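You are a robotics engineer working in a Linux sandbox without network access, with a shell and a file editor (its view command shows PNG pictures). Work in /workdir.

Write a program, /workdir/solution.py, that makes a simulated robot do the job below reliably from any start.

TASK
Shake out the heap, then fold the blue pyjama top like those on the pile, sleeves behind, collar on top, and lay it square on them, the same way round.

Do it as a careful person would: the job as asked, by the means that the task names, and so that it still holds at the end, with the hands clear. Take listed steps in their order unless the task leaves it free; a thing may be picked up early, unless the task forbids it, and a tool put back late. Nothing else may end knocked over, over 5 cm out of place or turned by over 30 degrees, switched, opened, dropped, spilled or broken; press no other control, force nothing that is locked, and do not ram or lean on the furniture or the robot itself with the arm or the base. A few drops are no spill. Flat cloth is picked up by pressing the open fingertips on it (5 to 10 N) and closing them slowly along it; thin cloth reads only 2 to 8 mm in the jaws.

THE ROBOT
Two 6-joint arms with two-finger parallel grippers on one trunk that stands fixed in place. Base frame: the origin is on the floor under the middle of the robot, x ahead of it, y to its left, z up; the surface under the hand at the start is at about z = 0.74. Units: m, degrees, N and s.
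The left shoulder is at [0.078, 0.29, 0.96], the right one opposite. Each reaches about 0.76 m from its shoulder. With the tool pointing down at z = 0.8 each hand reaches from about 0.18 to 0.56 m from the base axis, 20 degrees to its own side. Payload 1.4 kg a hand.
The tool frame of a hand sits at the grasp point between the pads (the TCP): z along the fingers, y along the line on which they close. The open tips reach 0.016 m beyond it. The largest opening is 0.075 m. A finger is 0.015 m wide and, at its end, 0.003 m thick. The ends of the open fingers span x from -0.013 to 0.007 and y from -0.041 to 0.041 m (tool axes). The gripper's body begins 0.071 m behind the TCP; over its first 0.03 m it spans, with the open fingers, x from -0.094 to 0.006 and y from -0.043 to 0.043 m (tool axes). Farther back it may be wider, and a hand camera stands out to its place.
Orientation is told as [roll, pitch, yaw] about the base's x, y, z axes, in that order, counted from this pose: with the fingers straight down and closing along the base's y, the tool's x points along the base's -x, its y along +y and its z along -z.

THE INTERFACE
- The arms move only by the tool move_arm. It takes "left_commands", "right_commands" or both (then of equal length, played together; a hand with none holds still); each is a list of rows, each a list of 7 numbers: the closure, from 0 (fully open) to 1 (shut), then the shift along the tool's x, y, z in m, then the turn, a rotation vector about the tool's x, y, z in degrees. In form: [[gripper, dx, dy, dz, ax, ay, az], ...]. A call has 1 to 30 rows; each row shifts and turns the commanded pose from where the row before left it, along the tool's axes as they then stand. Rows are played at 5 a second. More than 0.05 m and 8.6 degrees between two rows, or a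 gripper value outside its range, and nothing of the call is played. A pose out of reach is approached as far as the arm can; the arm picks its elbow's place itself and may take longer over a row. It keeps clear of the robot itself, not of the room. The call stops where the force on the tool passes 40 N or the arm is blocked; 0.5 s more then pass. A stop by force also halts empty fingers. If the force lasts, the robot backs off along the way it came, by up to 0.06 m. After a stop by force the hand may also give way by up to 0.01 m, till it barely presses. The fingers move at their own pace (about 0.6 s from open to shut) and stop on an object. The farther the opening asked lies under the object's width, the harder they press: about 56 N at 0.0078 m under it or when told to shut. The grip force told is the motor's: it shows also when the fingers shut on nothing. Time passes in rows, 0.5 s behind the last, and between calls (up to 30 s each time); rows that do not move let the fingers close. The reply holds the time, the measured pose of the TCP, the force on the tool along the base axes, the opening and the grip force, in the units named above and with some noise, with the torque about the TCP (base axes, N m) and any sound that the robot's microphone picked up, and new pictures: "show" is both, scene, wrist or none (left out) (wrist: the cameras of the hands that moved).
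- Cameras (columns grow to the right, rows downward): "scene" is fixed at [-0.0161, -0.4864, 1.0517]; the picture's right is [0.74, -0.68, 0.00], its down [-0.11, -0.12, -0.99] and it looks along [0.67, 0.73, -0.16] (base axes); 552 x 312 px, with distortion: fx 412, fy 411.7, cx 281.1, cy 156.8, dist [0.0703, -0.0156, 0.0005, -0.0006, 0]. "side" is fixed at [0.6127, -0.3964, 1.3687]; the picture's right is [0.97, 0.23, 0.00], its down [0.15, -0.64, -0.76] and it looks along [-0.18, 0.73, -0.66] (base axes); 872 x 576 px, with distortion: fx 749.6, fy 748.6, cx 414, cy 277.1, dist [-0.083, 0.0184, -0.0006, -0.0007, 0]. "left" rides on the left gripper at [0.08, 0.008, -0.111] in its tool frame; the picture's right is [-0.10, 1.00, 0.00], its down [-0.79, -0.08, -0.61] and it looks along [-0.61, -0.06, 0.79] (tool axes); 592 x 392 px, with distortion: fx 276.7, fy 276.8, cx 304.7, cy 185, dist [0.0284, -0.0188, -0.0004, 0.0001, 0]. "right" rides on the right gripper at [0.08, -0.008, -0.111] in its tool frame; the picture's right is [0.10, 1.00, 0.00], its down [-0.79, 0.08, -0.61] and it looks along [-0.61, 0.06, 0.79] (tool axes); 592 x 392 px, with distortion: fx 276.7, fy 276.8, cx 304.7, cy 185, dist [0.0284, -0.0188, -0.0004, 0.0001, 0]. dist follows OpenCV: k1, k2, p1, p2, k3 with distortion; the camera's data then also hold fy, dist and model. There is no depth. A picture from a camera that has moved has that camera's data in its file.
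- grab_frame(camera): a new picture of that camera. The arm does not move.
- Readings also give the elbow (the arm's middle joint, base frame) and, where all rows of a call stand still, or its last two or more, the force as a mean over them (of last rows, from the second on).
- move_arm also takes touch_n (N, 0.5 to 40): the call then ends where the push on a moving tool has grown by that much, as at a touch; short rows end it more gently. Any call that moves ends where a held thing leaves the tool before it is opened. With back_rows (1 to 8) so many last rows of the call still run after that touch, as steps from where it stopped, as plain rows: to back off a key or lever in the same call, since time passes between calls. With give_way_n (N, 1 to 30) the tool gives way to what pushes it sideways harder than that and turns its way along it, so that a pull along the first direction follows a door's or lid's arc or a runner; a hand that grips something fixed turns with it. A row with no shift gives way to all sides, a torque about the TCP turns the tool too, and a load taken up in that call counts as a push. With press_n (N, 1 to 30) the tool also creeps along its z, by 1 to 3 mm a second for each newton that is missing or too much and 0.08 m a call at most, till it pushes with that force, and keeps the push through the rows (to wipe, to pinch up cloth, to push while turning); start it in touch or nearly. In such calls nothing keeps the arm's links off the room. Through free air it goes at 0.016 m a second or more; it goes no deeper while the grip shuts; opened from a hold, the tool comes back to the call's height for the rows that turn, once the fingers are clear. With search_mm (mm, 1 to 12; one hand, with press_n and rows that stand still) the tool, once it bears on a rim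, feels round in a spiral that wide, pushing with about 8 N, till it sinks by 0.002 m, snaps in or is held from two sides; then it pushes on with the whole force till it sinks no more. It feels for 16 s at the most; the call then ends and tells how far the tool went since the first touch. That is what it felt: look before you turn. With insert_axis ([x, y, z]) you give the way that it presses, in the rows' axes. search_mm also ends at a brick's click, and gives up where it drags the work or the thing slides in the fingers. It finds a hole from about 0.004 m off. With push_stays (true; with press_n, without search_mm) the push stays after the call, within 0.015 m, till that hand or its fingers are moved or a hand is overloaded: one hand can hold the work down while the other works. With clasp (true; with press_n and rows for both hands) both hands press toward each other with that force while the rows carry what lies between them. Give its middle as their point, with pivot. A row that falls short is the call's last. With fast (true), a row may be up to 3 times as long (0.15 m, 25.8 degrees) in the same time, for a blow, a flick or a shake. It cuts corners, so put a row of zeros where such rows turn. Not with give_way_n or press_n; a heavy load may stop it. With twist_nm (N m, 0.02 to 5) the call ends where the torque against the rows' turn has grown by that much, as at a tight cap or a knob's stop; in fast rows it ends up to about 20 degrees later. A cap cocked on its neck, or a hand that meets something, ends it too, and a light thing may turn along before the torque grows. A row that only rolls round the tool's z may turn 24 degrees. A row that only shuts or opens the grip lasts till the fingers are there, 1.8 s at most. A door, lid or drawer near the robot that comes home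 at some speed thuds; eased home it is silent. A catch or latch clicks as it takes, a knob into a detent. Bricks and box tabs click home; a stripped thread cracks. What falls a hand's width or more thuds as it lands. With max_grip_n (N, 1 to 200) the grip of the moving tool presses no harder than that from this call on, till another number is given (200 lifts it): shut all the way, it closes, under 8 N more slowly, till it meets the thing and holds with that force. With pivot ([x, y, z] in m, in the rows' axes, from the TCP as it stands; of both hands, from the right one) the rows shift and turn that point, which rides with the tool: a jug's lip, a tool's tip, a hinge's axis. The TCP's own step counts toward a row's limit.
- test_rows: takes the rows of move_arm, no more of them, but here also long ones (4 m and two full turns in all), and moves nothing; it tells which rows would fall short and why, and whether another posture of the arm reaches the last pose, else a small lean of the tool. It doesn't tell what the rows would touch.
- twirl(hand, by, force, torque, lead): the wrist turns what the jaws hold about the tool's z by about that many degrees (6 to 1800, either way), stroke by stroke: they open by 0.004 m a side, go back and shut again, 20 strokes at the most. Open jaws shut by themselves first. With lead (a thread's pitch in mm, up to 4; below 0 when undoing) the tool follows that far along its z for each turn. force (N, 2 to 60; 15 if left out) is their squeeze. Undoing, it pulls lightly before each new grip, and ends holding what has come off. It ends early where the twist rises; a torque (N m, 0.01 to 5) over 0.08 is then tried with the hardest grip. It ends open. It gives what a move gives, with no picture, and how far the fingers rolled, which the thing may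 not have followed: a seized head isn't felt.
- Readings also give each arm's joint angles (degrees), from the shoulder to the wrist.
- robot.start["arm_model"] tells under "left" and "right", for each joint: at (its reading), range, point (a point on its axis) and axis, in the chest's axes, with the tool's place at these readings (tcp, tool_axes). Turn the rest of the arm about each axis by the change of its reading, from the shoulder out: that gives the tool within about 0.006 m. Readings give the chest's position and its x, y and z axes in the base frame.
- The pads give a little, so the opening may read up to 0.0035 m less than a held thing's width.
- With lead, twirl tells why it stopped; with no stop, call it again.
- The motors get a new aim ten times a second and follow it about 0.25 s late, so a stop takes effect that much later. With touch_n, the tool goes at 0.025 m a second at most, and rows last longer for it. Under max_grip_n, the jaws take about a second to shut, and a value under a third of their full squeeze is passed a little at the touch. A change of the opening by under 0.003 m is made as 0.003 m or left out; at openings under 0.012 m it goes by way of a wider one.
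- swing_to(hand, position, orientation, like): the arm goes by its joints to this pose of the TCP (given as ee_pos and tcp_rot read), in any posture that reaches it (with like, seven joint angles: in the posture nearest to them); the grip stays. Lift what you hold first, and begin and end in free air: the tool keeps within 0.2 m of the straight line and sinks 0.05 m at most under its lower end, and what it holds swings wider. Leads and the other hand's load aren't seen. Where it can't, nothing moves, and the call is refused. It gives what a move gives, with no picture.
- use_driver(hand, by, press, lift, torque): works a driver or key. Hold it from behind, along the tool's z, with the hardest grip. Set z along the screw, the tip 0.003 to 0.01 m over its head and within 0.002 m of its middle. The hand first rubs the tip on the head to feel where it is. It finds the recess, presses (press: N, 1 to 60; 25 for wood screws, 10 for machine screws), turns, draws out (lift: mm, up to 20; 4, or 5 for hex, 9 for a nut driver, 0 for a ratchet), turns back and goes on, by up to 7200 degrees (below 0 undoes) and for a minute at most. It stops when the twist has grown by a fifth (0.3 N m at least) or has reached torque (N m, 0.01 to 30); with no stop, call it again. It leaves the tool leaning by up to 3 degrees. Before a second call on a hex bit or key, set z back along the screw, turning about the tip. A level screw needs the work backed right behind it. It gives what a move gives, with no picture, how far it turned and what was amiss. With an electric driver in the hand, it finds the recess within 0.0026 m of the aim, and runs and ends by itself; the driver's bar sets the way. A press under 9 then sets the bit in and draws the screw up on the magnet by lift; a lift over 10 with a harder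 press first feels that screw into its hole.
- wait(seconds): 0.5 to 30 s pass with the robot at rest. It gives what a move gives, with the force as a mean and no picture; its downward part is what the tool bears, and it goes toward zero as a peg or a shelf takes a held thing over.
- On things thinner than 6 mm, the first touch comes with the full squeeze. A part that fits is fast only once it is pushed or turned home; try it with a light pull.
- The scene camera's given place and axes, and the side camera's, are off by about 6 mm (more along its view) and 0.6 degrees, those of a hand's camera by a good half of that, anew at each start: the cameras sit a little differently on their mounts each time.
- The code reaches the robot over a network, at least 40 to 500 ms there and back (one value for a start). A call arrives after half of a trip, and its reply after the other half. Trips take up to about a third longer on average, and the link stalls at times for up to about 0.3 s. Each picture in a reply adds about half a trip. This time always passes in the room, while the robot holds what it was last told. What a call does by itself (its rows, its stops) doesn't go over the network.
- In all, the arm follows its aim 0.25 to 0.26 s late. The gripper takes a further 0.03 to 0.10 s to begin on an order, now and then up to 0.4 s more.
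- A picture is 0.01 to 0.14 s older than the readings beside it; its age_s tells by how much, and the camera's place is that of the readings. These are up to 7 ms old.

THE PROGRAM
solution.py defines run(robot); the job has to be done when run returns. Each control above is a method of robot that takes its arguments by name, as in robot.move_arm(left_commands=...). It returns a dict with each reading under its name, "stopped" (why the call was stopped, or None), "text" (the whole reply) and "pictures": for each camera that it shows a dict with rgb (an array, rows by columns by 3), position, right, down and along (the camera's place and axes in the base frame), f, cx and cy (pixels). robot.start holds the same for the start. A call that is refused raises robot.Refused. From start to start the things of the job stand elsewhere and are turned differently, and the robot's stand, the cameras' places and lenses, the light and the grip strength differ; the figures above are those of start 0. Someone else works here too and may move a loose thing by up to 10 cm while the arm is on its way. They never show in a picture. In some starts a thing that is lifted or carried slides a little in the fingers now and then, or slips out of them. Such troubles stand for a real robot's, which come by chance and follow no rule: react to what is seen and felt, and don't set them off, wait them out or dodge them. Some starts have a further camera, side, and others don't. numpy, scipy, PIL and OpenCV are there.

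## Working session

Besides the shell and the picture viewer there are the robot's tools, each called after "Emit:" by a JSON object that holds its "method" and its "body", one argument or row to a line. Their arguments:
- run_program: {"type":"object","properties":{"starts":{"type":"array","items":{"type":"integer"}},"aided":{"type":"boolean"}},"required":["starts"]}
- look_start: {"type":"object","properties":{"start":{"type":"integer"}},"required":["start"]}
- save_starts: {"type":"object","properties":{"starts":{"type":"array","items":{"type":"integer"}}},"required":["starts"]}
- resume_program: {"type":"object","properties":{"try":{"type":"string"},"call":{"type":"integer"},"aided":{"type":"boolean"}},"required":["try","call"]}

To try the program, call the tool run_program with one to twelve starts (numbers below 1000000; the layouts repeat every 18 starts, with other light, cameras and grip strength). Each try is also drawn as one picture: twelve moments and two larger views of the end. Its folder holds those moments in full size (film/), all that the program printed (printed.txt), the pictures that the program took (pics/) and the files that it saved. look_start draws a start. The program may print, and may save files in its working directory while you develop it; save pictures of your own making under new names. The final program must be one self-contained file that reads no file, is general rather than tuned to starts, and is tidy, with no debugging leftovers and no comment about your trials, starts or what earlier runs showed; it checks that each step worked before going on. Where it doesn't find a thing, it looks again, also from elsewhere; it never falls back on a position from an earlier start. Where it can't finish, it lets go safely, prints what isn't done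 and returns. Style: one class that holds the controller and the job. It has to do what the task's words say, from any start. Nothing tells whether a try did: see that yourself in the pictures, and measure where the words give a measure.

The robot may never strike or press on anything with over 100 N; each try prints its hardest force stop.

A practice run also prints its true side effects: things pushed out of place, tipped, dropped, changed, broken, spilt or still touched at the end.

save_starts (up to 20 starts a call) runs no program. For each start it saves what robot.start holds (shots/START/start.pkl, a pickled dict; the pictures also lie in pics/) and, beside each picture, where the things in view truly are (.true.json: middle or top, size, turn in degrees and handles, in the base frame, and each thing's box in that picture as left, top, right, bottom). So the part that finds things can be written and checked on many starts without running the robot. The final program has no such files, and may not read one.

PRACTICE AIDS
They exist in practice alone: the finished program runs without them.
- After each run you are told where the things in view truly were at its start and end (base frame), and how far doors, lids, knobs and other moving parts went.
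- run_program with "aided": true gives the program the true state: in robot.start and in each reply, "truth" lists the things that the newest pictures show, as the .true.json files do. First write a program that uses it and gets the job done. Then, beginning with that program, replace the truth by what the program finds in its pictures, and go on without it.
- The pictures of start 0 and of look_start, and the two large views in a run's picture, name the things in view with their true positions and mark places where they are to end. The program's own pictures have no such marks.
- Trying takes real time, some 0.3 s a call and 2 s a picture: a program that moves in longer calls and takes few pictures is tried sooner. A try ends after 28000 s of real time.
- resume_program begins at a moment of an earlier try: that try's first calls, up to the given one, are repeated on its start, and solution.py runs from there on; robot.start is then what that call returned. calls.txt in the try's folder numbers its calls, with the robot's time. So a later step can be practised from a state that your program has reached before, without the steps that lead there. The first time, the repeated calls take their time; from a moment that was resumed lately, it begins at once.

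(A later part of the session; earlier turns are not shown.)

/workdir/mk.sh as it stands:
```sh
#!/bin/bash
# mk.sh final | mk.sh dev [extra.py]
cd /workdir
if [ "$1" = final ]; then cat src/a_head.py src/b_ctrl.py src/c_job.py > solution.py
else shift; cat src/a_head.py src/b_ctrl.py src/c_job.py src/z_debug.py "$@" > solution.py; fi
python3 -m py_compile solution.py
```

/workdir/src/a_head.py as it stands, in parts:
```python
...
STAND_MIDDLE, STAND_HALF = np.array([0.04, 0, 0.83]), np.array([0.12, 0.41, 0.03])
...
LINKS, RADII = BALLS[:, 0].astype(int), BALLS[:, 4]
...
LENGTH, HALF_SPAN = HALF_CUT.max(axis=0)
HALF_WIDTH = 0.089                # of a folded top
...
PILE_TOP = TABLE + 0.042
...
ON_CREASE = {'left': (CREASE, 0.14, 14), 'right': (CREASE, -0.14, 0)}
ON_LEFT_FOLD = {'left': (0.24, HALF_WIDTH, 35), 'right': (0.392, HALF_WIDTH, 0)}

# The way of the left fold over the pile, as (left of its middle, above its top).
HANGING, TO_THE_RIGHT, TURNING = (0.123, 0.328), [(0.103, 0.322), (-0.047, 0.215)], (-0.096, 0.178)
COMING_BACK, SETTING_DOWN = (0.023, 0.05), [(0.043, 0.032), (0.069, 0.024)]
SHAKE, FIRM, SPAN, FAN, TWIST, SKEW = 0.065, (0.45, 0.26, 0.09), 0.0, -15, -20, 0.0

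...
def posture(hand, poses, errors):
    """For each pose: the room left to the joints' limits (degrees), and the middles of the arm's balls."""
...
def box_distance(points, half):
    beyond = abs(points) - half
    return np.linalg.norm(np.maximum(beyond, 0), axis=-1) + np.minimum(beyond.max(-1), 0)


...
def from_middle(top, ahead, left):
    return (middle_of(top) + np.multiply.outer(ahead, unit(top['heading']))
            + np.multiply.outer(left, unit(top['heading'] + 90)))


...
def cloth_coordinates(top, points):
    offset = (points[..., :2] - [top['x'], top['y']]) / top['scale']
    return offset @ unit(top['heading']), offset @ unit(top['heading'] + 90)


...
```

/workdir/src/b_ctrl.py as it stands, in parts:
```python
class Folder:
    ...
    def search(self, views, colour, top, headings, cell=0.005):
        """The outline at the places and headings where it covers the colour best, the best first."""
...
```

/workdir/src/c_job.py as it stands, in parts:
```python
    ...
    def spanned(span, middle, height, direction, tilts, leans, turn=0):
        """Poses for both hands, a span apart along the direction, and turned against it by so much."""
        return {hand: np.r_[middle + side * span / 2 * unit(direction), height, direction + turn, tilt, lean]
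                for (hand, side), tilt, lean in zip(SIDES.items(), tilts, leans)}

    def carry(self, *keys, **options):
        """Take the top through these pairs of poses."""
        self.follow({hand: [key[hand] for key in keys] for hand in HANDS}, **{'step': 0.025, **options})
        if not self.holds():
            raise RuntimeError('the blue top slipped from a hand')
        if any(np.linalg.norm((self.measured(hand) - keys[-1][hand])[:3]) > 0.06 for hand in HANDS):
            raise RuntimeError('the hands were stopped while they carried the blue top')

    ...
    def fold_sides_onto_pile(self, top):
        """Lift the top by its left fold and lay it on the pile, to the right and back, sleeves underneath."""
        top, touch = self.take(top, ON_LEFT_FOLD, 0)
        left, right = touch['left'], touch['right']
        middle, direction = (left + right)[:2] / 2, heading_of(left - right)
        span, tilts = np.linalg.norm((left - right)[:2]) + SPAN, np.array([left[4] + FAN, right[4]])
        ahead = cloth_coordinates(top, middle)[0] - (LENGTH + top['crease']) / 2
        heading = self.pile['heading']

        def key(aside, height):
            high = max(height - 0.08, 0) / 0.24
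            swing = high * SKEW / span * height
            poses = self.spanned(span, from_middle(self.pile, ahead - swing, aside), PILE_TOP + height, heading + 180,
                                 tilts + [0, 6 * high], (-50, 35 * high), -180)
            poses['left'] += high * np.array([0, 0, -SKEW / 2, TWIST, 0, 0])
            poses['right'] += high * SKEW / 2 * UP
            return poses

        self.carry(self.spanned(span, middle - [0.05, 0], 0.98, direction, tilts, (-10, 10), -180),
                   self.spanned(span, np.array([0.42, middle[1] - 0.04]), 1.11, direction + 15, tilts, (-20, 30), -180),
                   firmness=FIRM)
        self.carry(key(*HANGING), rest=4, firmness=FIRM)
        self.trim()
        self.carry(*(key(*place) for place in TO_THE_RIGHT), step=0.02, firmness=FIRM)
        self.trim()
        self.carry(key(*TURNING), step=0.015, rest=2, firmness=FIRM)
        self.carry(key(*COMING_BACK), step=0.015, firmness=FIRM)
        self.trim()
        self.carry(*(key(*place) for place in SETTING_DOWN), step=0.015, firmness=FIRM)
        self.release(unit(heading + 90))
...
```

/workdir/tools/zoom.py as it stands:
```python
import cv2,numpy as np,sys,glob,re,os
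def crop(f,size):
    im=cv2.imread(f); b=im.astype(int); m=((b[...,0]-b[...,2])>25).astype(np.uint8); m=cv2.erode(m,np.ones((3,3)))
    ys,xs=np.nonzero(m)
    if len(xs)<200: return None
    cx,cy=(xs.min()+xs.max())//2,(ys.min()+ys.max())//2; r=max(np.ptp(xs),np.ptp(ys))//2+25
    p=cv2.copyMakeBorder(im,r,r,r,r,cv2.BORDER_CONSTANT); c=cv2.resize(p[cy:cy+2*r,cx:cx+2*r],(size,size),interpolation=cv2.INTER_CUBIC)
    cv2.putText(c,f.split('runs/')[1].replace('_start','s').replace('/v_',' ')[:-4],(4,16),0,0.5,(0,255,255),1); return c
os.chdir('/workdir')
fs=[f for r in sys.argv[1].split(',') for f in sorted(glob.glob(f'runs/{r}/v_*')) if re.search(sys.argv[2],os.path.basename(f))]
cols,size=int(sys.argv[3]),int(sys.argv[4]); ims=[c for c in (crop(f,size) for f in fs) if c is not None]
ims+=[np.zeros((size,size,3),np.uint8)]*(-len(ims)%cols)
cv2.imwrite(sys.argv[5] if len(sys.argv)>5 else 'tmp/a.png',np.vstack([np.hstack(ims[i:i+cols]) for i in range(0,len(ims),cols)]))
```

```bash
cd /workdir && python3 tools/zoom.py '020_start9,020_start14,022_start2,022_start4,022_start8,022_start17,022_start11,022_start13' 'end_(scene|side)' 4 440
```

```text
(no output)
```

View /workdir/tmp/a.png

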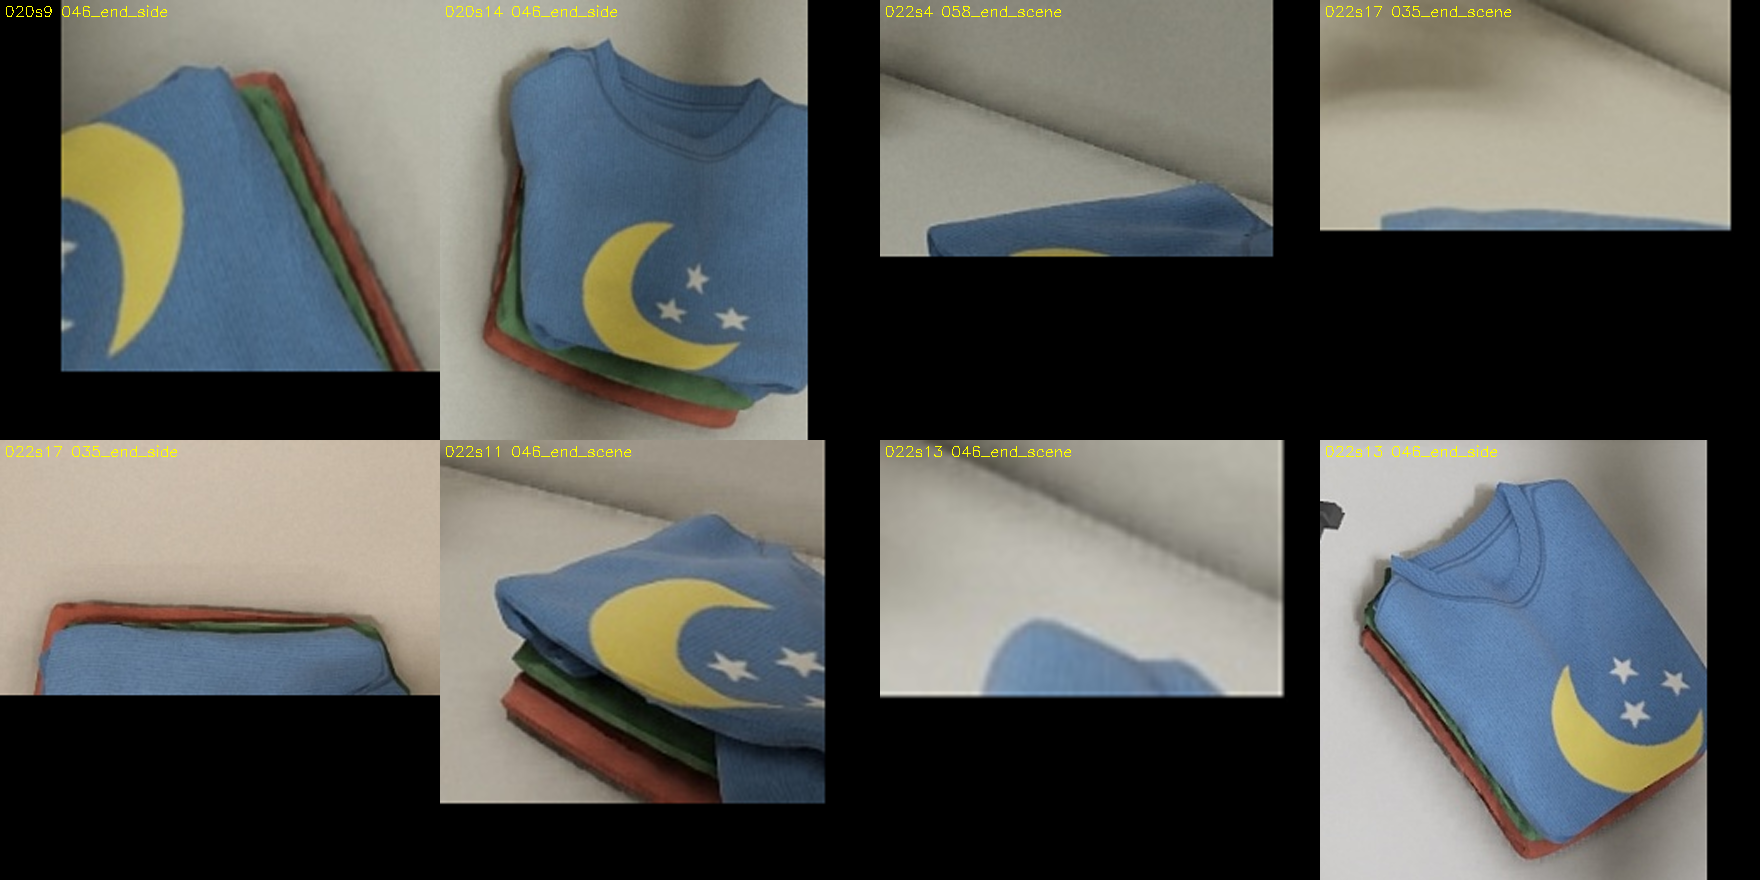

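```bash
cd /workdir && ls runs/022_start2/film; python3 - <<'E'
import cv2,glob
print([ (f.split('/')[-1],cv2.imread(f).shape) for f in sorted(glob.glob('/workdir/runs/022_start2/film/*'))[-3:]], cv2.imread('/workdir/runs/022_start2/film.png').shape)
E
for s in 2 4 8 17; do grep TELL runs/022_start$s/log.txt | tail -1 | sed 's/.*top/top/' ; done
```

```text
00_0s.png
01_32s.png
02_52s.png
03_60s.png
04_72s.png
05_94s.png
06_107s.png
07_127s.png
08_138s.png
09_148s.png
10_167s.png
11_173s.png
[('09_148s.png', (400, 640, 3)), ('10_167s.png', (400, 640, 3)), ('11_173s.png', (400, 640, 3))] (1000, 1280, 3)
top 0.835 corners [[0.434, -0.516, 0.809], [0.624, -0.463, 0.798], [0.564, -0.288, 0.783], [0.383, -0.362, 0.796]]
top 0.831 corners [[0.481, -0.588, 0.795], [0.542, -0.426, 0.797], [0.352, -0.355, 0.807], [0.293, -0.524, 0.814]]
top 0.83 corners [[0.268, -0.51, 0.799], [0.471, -0.5, 0.785], [0.424, -0.31, 0.792], [0.245, -0.363, 0.809]]
top 0.833 corners [[0.437, -0.444, 0.79], [0.524, -0.296, 0.806], [0.36, -0.198, 0.797], [0.275, -0.358, 0.812]]
```

View /workdir/runs/022_start2/film.png

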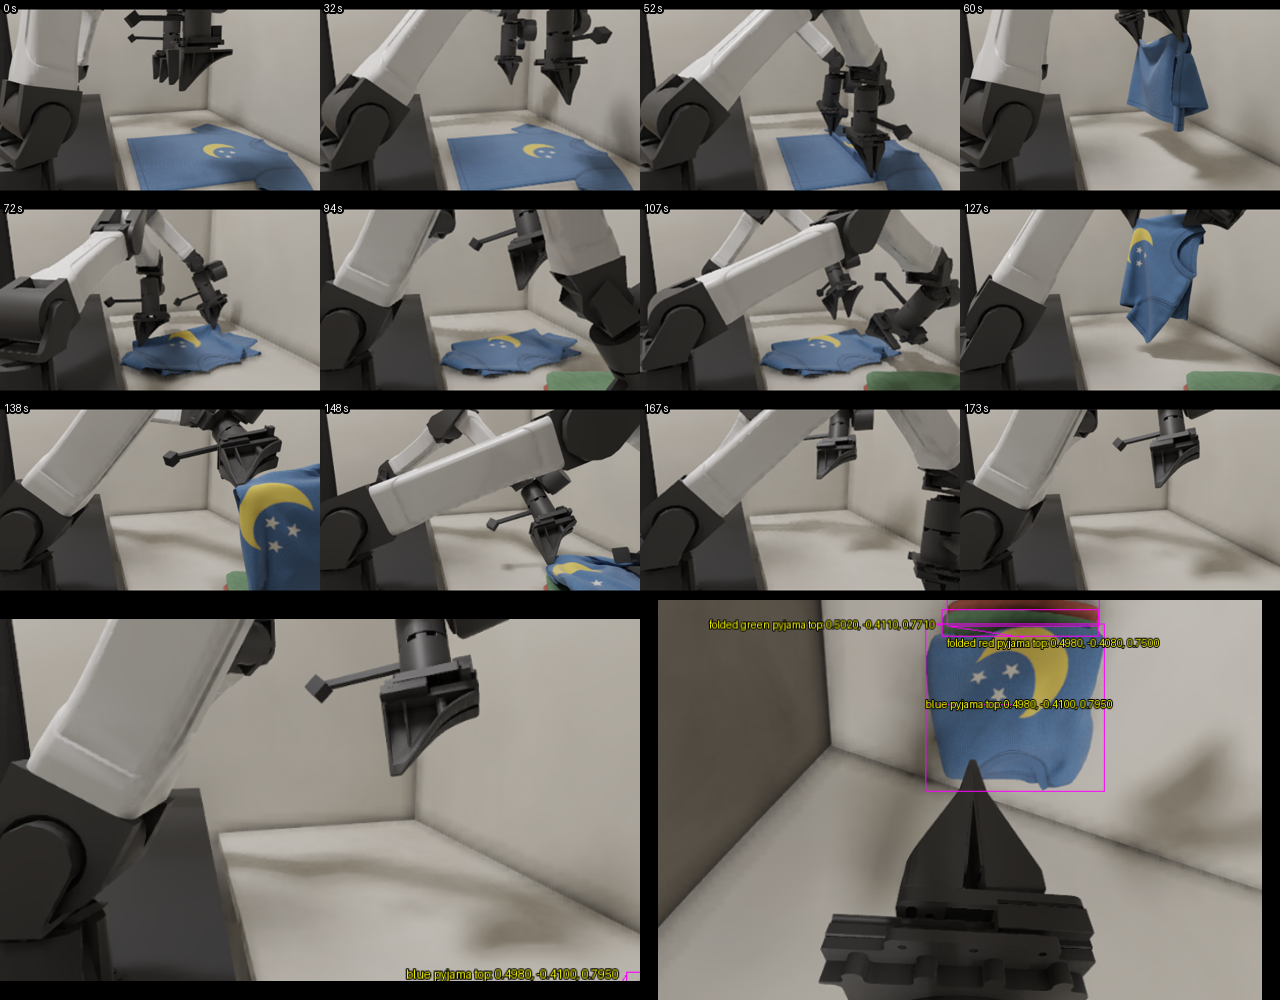

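```bash
cd /workdir && cat > tools/obl.py <<'E'
import sys,glob,cv2,numpy as np,re
ims=[]; size=400
for run in [r for g in sys.argv[1].split(',') for r in sorted(glob.glob('/workdir/runs/'+g),key=lambda r:int(r.split('start')[1]))]:
    laid=glob.glob(run+'/v_*_laid_*.jpg'); n=int(re.search(r'v_(\d+)',laid[0])[1]) if laid else 999
    f=[f for f in sorted(glob.glob(run+'/v_*_look_left.jpg')) if int(re.search(r'v_(\d+)',f)[1])<=n][-1]
    im=cv2.imread(f); b=im.astype(int); m=cv2.erode(((b[...,0]-b[...,2])>22).astype(np.uint8),np.ones((3,3))); ys,xs=np.nonzero(m)
    if len(xs)<100: continue
    cx,cy=(xs.min()+xs.max())//2,(ys.min()+ys.max())//2; r=max(np.ptp(xs),np.ptp(ys))//2+20
    p=cv2.copyMakeBorder(im,r,r,r,r,cv2.BORDER_CONSTANT); c=cv2.resize(p[cy:cy+2*r,cx:cx+2*r],(size,size),interpolation=cv2.INTER_CUBIC)[::-1,::-1]
    c=np.clip(c*1.4,0,255).astype(np.uint8); t=re.findall(r'top ([0-9.]+)',open(run+'/log.txt').read())
    cv2.putText(c,run.split('/')[-1]+' %d'%(1000*float(t[-1])-782),(4,16),0,0.5,(0,0,255),1); ims.append(c)
ims+=[0*ims[0]]*(-len(ims)%4); cv2.imwrite('/workdir/tmp/a.png',np.vstack([np.hstack(ims[i:i+4]) for i in range(0,len(ims),4)]))
E
python3 tools/obl.py '020_start9,020_start14,022_start2,022_start4,022_start8,022_start17,022_start14,020_start21,022_start11,022_start13,022_start24,020_start19'
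```

```text
(no output)
```

View /workdir/tmp/a.png

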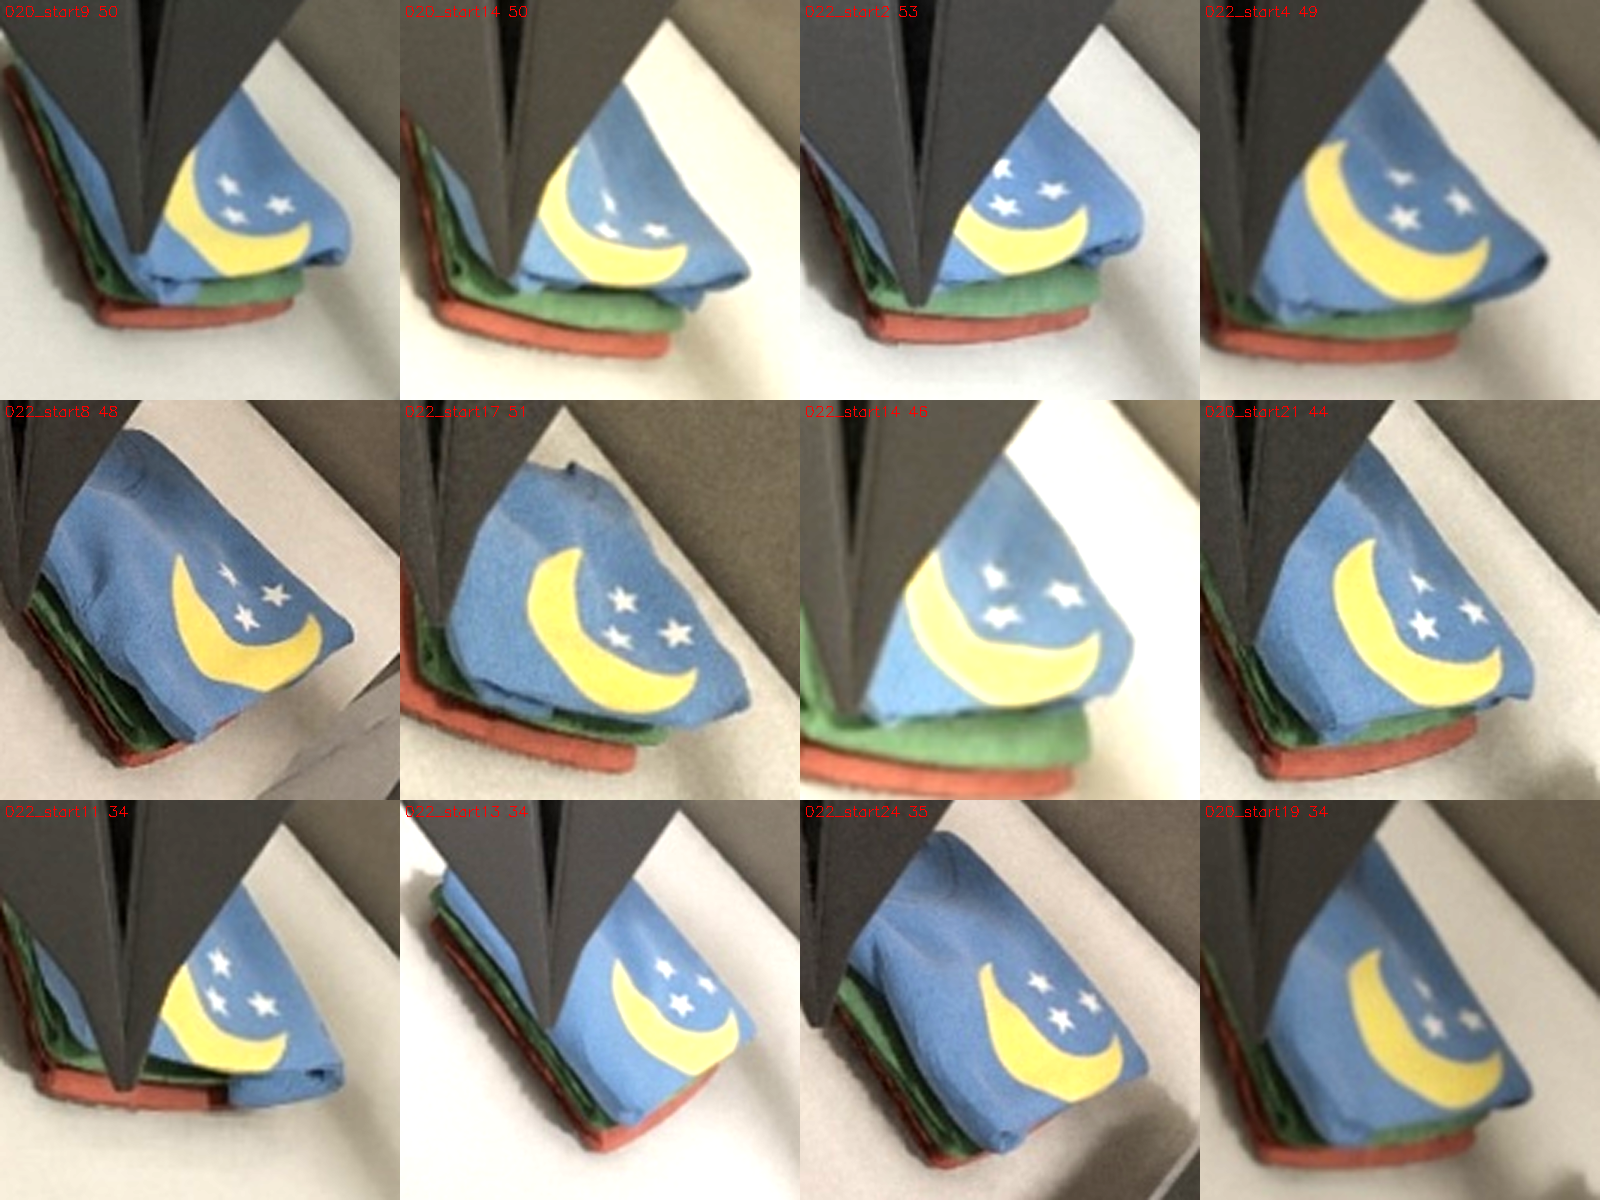

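```bash
cd /workdir && python3 - <<'E'
p='src/a_head.py'; s=open(p).read()
s=s.replace("ON_LEFT_FOLD = {'left': (0.24, HALF_WIDTH, 35), 'right': (0.392, HALF_WIDTH, 0)}","ON_LEFT_FOLD = {'left': (0.239, 0.101, 35), 'right': (0.392, 0.093, 0)}")
s=s.replace("(0.123, 0.328), [(0.103, 0.322), (-0.047, 0.215)], (-0.096, 0.178)","(0.11, 0.336), [(0.09, 0.33), (-0.056, 0.229)], (-0.103, 0.194)")
s=s.replace("(0.023, 0.05), [(0.043, 0.032), (0.069, 0.024)]","(0.031, 0.05), [(0.051, 0.032), (0.077, 0.024)]")
s=s.replace("SHAKE, FIRM, SPAN, FAN, TWIST, SKEW = 0.065, (0.45, 0.26, 0.09), 0.0, -15, -20, 0.0","SHAKE, FIRM, SPAN, FAN, TWIST, SKEW, AHEAD, SLANT = 0.065, (0.45, 0.26, 0.09), 0.0, -15, -20, 0.01, 0.002, -2")
open(p,'w').write(s)
p='src/c_job.py'; s=open(p).read()
old=s[s.index("        ahead = cloth_coordinates(top, middle)[0]"):s.index("        self.carry(key(*HANGING)")]
new='''        ahead = cloth_coordinates(top, middle)[0] - (LENGTH + top['crease']) / 2 + AHEAD
        heading = self.pile['heading']

        def hanging(poses, share=1.0):
            return {'left': poses['left'] + share * np.array([0, 0, -SKEW / 2, TWIST, 0, 0]),
                    'right': poses['right'] + share * np.array([0, 0, SKEW / 2, 0, 6, 0])}

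        def key(aside, height):
            free = max(height - 0.17, 0) / (HANGING[1] - 0.17)
            place = from_middle(self.pile, ahead - free * height * SKEW / span, aside)
            return hanging(self.spanned(span, place, PILE_TOP + height, heading + 180 + SLANT, tilts, (-50, 100 * height), -180), free)

        self.carry(hanging(self.spanned(span, middle - [0.05, 0], 0.98, direction, tilts, (-10, 10), -180), 0.5),
                   hanging(self.spanned(span, np.array([0.42, middle[1] - 0.04]), 1.118, direction + 15, tilts, (-20, 30), -180)),
                   firmness=FIRM)
'''
s=s.replace(old,new); open(p,'w').write(s)
E
./mk.sh dev; python3 tools/dry.py 2 8 2>&1 | grep -E "carry|WALLS|pinch n1" | tail -24 | cut -c1-200; cat tools/dryall.sh; tools/dryall.sh
```

```text
#12 35s carry n22 |l [ 0.584 -0.078  0.988] [ 15.  18. -48.] e[0. 0. 3.] F0 w4.0 |r [ 0.31  -0.136  0.988] [14.  3. -9.] e[0. 0. 3.] F0 w4.0
#13 39s carry n16 |l [0.553 0.069 0.823] [ 12.  14. -35.] e[ 0. -0.  0.] F0 w4.0 |r [0.279 0.01  0.823] [ 12.  -0. -16.] e[ 0.  0. -0.] F0 w4.0
#14 42s carry n8 |l [0.537 0.142 0.76 ] [ 12.  14. -28.] e[ 0. -0.  0.] F0 w4.0 |r [0.263 0.084 0.76 ] [ 12.  -4. -14.] e[0. 0. 0.] F0 w4.0
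#27 78s pinch n1 |l [0.497 0.142 0.752] [-78.  35.   0.] e[0. 0. 0.] F0 w60.0 |r [ 0.524 -0.021  0.752] [-79. -20.   0.] e[0. 0. 0.] F0 w60.0
#31 88s carry n16 |l [0.386 0.096 1.116] [-83.  27.  13.] e[0. 0. 3.] F0 w4.0 |r [ 0.454 -0.055  1.126] [-67. -14.  28.] e[ 0. -0.  3.] F0 w4.0
#32 95s carry n25 |l [ 0.365 -0.129  1.116] [-36.  25. -56.] e[0. 0. 3.] F0 w4.0 |r [ 0.524 -0.175  1.126] [-21.  -4.  69.] e[ 0. -0.  3.] F0 w4.0
#33 99s carry n16 |l [ 0.34  -0.294  1.009] [-23.  21. -58.] e[0. 0. 0.] F0 w4.0 |r [ 0.498 -0.34   1.013] [-18.  14.  12.] e[-0.  0.  0.] F0 w4.0
#34 101s carry n6 |l [ 0.331 -0.34   0.975] [-19.  20. -62.] e[0. 0. 0.] F0 w4.0 |r [ 0.49  -0.386  0.977] [-18.   9.  19.] e[0. 0. 0.] F0 w4.0
#35 105s carry n14 |l [ 0.366 -0.211  0.832] [-16.  20. -52.] e[0. 0. 0.] F0 w4.0 |r [ 0.524 -0.256  0.832] [-17.  -1.  10.] e[0. 0. 0.] F0 w4.0
#36 107s carry n6 |l [ 0.377 -0.166  0.806] [-16.  20. -51.] e[ 0. -0.  0.] F0 w4.0 |r [ 0.535 -0.212  0.806] [-16.   5.   3.] e[0. 0. 0.] F0 w4.0
WALLS far/left/right [0.027 0.115 0.097] time 131
#6 16s pinch n1 |l [0.45  0.155 0.75 ] [90. 14.  0.] e[0. 0. 0.] F-0 w60.0 |r [ 0.447 -0.122  0.75 ] [90. -0.  0.] e[0. 0. 0.] F-1 w60.0
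#10 25s carry n12 |l [0.41  0.156 1.063] [ 89.   9. -18.] e[0. 0. 3.] F-0 w4.0 |r [ 0.407 -0.124  1.063] [ 90.   2. -18.] e[ 0. -0.  3.] F-1 w4.0
#12 35s carry n25 |l [ 0.583 -0.078  0.988] [ 14.  18. -48.] e[ 0. -0.  3.] F-0 w4.0 |r [ 0.309 -0.136  0.988] [ 14.   3. -10.] e[0. 0. 3.] F-1 w4.0
#13 39s carry n16 |l [0.552 0.069 0.823] [ 12.  14. -35.] e[0. 0. 0.] F-0 w4.0 |r [0.278 0.01  0.823] [ 12.  -0. -16.] e[ 0. -0.  0.] F-1 w4.0
#14 42s carry n8 |l [0.536 0.142 0.76 ] [ 12.  14. -28.] e[0. 0. 0.] F-0 w4.0 |r [0.262 0.084 0.76 ] [ 12.  -4. -14.] e[ 0. -0.  0.] F-1 w4.0
#27 77s pinch n1 |l [0.496 0.142 0.752] [-78.  35.   0.] e[0. 0. 0.] F-0 w60.0 |r [ 0.523 -0.02   0.752] [-79. -19.   0.] e[0. 0. 0.] F-1 w60.0
#31 86s carry n16 |l [0.386 0.096 1.116] [-85.  26.  14.] e[ 0. -0.  3.] F-0 w4.0 |r [ 0.454 -0.054  1.126] [-67. -13.  28.] e[ 0. -0.  3.] F-1 w4.0
#32 93s carry n23 |l [ 0.28  -0.152  1.116] [-33.  21. -43.] e[ 0. -0.  3.] F-0 w4.0 |r [ 0.441 -0.187  1.126] [-16.  11.  37.] e[0. 0. 3.] F-1 w4.0
#33 96s carry n14 |l [ 0.266 -0.318  1.009] [-20.  20. -50.] e[ 0. -0.  0.] F-0 w4.0 |r [ 0.427 -0.353  1.013] [-17.   7.  29.] e[0. 0. 0.] F-1 w4.0
#34 99s carry n5 |l [ 0.261 -0.365  0.975] [-17.  18. -57.] e[0. 0. 0.] F-0 w4.0 |r [ 0.422 -0.4    0.977] [-15.   5.  18.] e[0. 0. 0.] F-1 w4.0
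#35 102s carry n14 |l [ 0.286 -0.234  0.832] [-12.  20. -51.] e[0. 0. 0.] F-0 w4.0 |r [ 0.447 -0.268  0.832] [-12. -17.   7.] e[0. 0. 0.] F-1 w4.0
#36 104s carry n4 |l [ 0.294 -0.188  0.806] [-13.  17. -49.] e[0. 0. 0.] F-0 w4.0 |r [ 0.455 -0.223  0.806] [-12. -18.   6.] e[ 0. -0.  0.] F-1 w4.0
WALLS far/left/right [0.04  0.126 0.091] time 126
#!/bin/bash
cd /workdir; (OMP_NUM_THREADS=1 python3 tools/dry.py $(seq 1 9) > tmp/dry1.txt 2>&1 & OMP_NUM_THREADS=1 python3 tools/dry.py $(seq 10 18) > tmp/dry2.txt 2>&1; wait); cat tmp/dry1.txt tmp/dry2.txt > tmp/dry.txt
python3 - <<'E'
import re
for blk in open('/workdir/tmp/dry.txt').read().split('=====')[1:]:
    L=[l for l in blk.split('\n') if '|l' in l and '|r' in l]; k=max(i for i,l in enumerate(L) if ' pinch n6' in l); A=lambda l:[list(map(float,m.split())) for m in re.findall(r'\] \[([^]]*)\] e',l)]
    print(blk.split()[0].ljust(3),'yaw %3.0f %3.0f'%tuple(a[0] for a in A(L[k])),' | '.join(' '.join('%3.0f/%3.0f'%tuple(a[1:]) for a in A(l)) for l in [L[k]]+L[k+3:k+9]),*re.findall(r'(\w+) n\d+ STRAIN (\S+ \S+)',blk),*re.findall(r'Not done.*|Error.*',blk),re.findall(r'WALLS.*\[(.*)\]',blk))
E
1   yaw -78 -78  35/  0  -1/  0 |  29/ 12   3/ 29 |  28/-49   8/ 40 |  21/-56   5/ 32 |  22/-59   3/ 21 |  20/-52  -1/  8 |  20/-51  -1/  5 ['0.027 0.091 0.126']
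2   yaw -78 -79  35/  0 -20/  0 |  27/ 13 -14/ 28 |  25/-56  -4/ 69 |  21/-58  14/ 12 |  20/-62   9/ 19 |  20/-52  -1/ 10 |  20/-51   5/  3 ['0.027 0.115 0.097']
3   yaw -78 -78  35/  0  -1/  0 |  29/ 12   3/ 29 |  28/-44   7/ 42 |  21/-55   7/ 26 |  22/-58   3/ 14 |  20/-51  -1/  7 |  20/-51  -1/  5 ['0.028 0.139 0.098']
4   yaw -78 -78  35/  0  -8/  0 |  27/ 13  -1/ 29 |  25/-67   6/ 51 |  21/-62   9/ 22 |  22/-63   6/ 16 |  20/-51  -4/ 15 |  20/-48   3/ 10 ['0.028 0.075 0.06 ']
5   yaw -78 -78  35/  0  -2/  0 |  27/ 13   2/ 29 |  25/-53   8/ 45 |  21/-56   8/ 23 |  22/-59   6/ 21 |  20/-52  -2/  8 |  20/-51  -2/  5 ['0.029 0.078 0.123']
6   yaw -78 -79  35/  0   2/  0 |  30/ 11   5/ 30 |  21/-43  11/ 39 |  21/-51   9/ 29 |  18/-59   6/ 21 |  19/-50   2/  7 |  16/-48   2/  4 ['0.027 0.176 0.061']
7   yaw -78 -78  35/  0  -1/  0 |  29/ 12   3/ 29 |  20/-42  13/ 35 |  20/-50   9/ 24 |  17/-57   6/ 18 |  19/-49  -1/  6 |  15/-45  -1/  4 ['0.029 0.129 0.094']
8   yaw -78 -79  35/  0 -19/  0 |  26/ 14 -13/ 28 |  21/-43  11/ 37 |  20/-50   7/ 29 |  18/-57   5/ 18 |  20/-51 -17/  7 |  17/-49 -18/  6 ['0.04  0.126 0.091']
9   yaw -78 -79  35/  0 -20/  0 |  27/ 13 -14/ 28 |  24/-57   0/ 62 |  21/-59  10/ 26 |  20/-63   9/ 14 |  20/-52  -3/  6 |  20/-51  -7/ 23 ['0.048 0.13  0.121']
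10  yaw -78 -78  35/ -0  -3/  0 |  27/ 14   2/ 36 |  25/-53  16/ 32 |  21/-56   9/ 17 |  27/-55   6/ 13 |  20/-51  -3/  6 |  20/-50  -3/  4 ['0.027 0.132 0.114']
11  yaw -78 -79  35/  0 -20/  0 |  27/ 13 -14/ 28 |  20/-84  -5/ 74 |  22/-65  13/ 28 |  23/-67   7/ 37 |  20/-53  -2/ 29 |  20/-51  -2/ 30 ['0.042 0.141 0.095']
12  yaw -78 -79  35/  0   1/  0 |  33/  6   3/ 30 |  24/-50   9/ 40 |  21/-55   7/ 30 |  23/-58   5/ 25 |  20/-52   1/  9 |  20/-51   1/  6 ['0.027 0.111 0.028']
13  yaw -78 -79  35/  0 -19/ -0 |  27/ 13 -13/ 28 |  19/-45   5/ 58 |  20/-66  15/ 12 |  20/-55  12/  7 |  20/-47  -6/ 16 |  20/-49  -7/ 21 ['0.033 0.146 0.085']
14  yaw -78 -79  35/  0 -20/  0 |  27/ 13 -14/ 28 |  22/-76  -1/ 61 |  22/-62   9/ 23 |  22/-64   5/ 32 |  20/-53  -4/  7 |  20/-51  -8/ 28 ['0.028 0.034 0.116']
15  yaw -78 -79  35/ -0 -20/  0 |  27/ 13 -14/ 28 |  22/-53   2/ 61 |  20/-58  12/ 22 |  21/-59  10/ 15 |  20/-52   0/  0 |  20/-51   2/  5 ['0.028 0.168 0.129']
16  yaw -78 -83  37/ -0   6/  0 |  29/ 13  13/ 51 |  25/-48  12/ 35 |  23/-53   8/ 25 |  23/-59   7/ 23 |  22/-52   6/  8 |  22/-51   6/  5 ('take', '15@((9), (12))') ['0.026 0.071 0.051']
17  yaw -78 -78  35/  0  -7/  0 |  27/ 13  -2/ 32 |  37/-65   2/ 47 |  24/-70   8/  9 |  24/-69   8/-16 |  20/-54  -7/  1 |  20/-51  -5/  6 ['0.028 0.211 0.063']
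18  yaw -78 -79  35/  0 -20/  0 |  27/ 13 -14/ 28 |  22/-52   0/ 60 |  19/-58  10/ 24 |  21/-57   8/ 26 |  20/-51  -6/  6 |  20/-51  -8/ 18 ['0.066 0.188 0.026']
```

```bash
cd /workdir && python3 tools/dry.py 17 2>&1 | grep -E "carry|SLIDE" | tail -6 | cut -c1-200; python3 - <<'E'
import sys,numpy as np
sys.path.insert(0,'/workdir'); from solution import *
np.set_printoptions(precision=3,suppress=True,linewidth=200)
for pose in ([0.415,-0.183,1.116,-55,20,-50],[0.415,-0.183,1.116,-55,37,-65],[0.415,-0.183,1.116,-35,20,-65],[0.415,-0.183,1.116,-55,20,-80],[0.415,-0.183,1.116,-45,20,-85]):
    s,b=posture('left',np.array(pose,float),np.zeros(6)); print(pose,s,(box_distance(b-STAND_MIDDLE,STAND_HALF)-RADII).min())
E
```

```text
#26 72s carry n16 |l [0.387 0.096 1.116] [-84.  27.  13.] e[ 0. -0.  3.] F1 w4.0 |r [ 0.453 -0.052  1.126] [-66.  -2.  32.] e[ 0. -0.  3.] F0 w4.0
#27 78s carry n23 |l [ 0.376 -0.165  1.116] [-52.  37. -65.] e[ 0. -0.  3.] F1 w4.0 |r [ 0.509 -0.258  1.126] [-36.   2.  47.] e[0. 0. 3.] F0 w4.0
#28 82s carry n14 |l [ 0.299 -0.313  1.009] [-41.  24. -70.] e[0. 0. 0.] F1 w4.0 |r [ 0.432 -0.406  1.013] [-36.   8.   9.] e[0. 0. 0.] F0 w4.0
#29 84s carry n4 |l [ 0.276 -0.354  0.975] [-37.  24. -69.] e[0. 0. 0.] F1 w4.0 |r [ 0.409 -0.447  0.977] [-33.   8. -16.] e[-0.  0.  0.] F0 w4.0
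#30 88s carry n14 |l [ 0.35  -0.242  0.832] [-35.  20. -54.] e[0. 0. 0.] F1 w4.0 |r [ 0.483 -0.335  0.832] [-35.  -7.   1.] e[-0.  0.  0.] F0 w4.0
#31 89s carry n4 |l [ 0.375 -0.204  0.806] [-35.  20. -51.] e[0. 0. 0.] F1 w4.0 |r [ 0.508 -0.297  0.806] [-35.  -5.   6.] e[0. 0. 0.] F0 w4.0
[0.415, -0.183, 1.116, -55, 20, -50] [-50.585  59.7   161.24   -6.612  36.37  117.2  ] 0.10729183198788322
[0.415, -0.183, 1.116, -55, 37, -65] [-13.297  58.306 161.24   27.595  27.152  83.68 ] 0.10541588045237965
[0.415, -0.183, 1.116, -35, 20, -65] [-14.215  59.134 161.24   24.287  31.295  78.275] 0.10653347945906305
[0.415, -0.183, 1.116, -55, 20, -80] [-41.705  52.278 161.24   -3.3     7.515 112.107] 0.09700549749720017
[0.415, -0.183, 1.116, -45, 20, -85] [ -5.46   50.332 161.24   55.587   9.69   53.114] 0.09419774102540573
```

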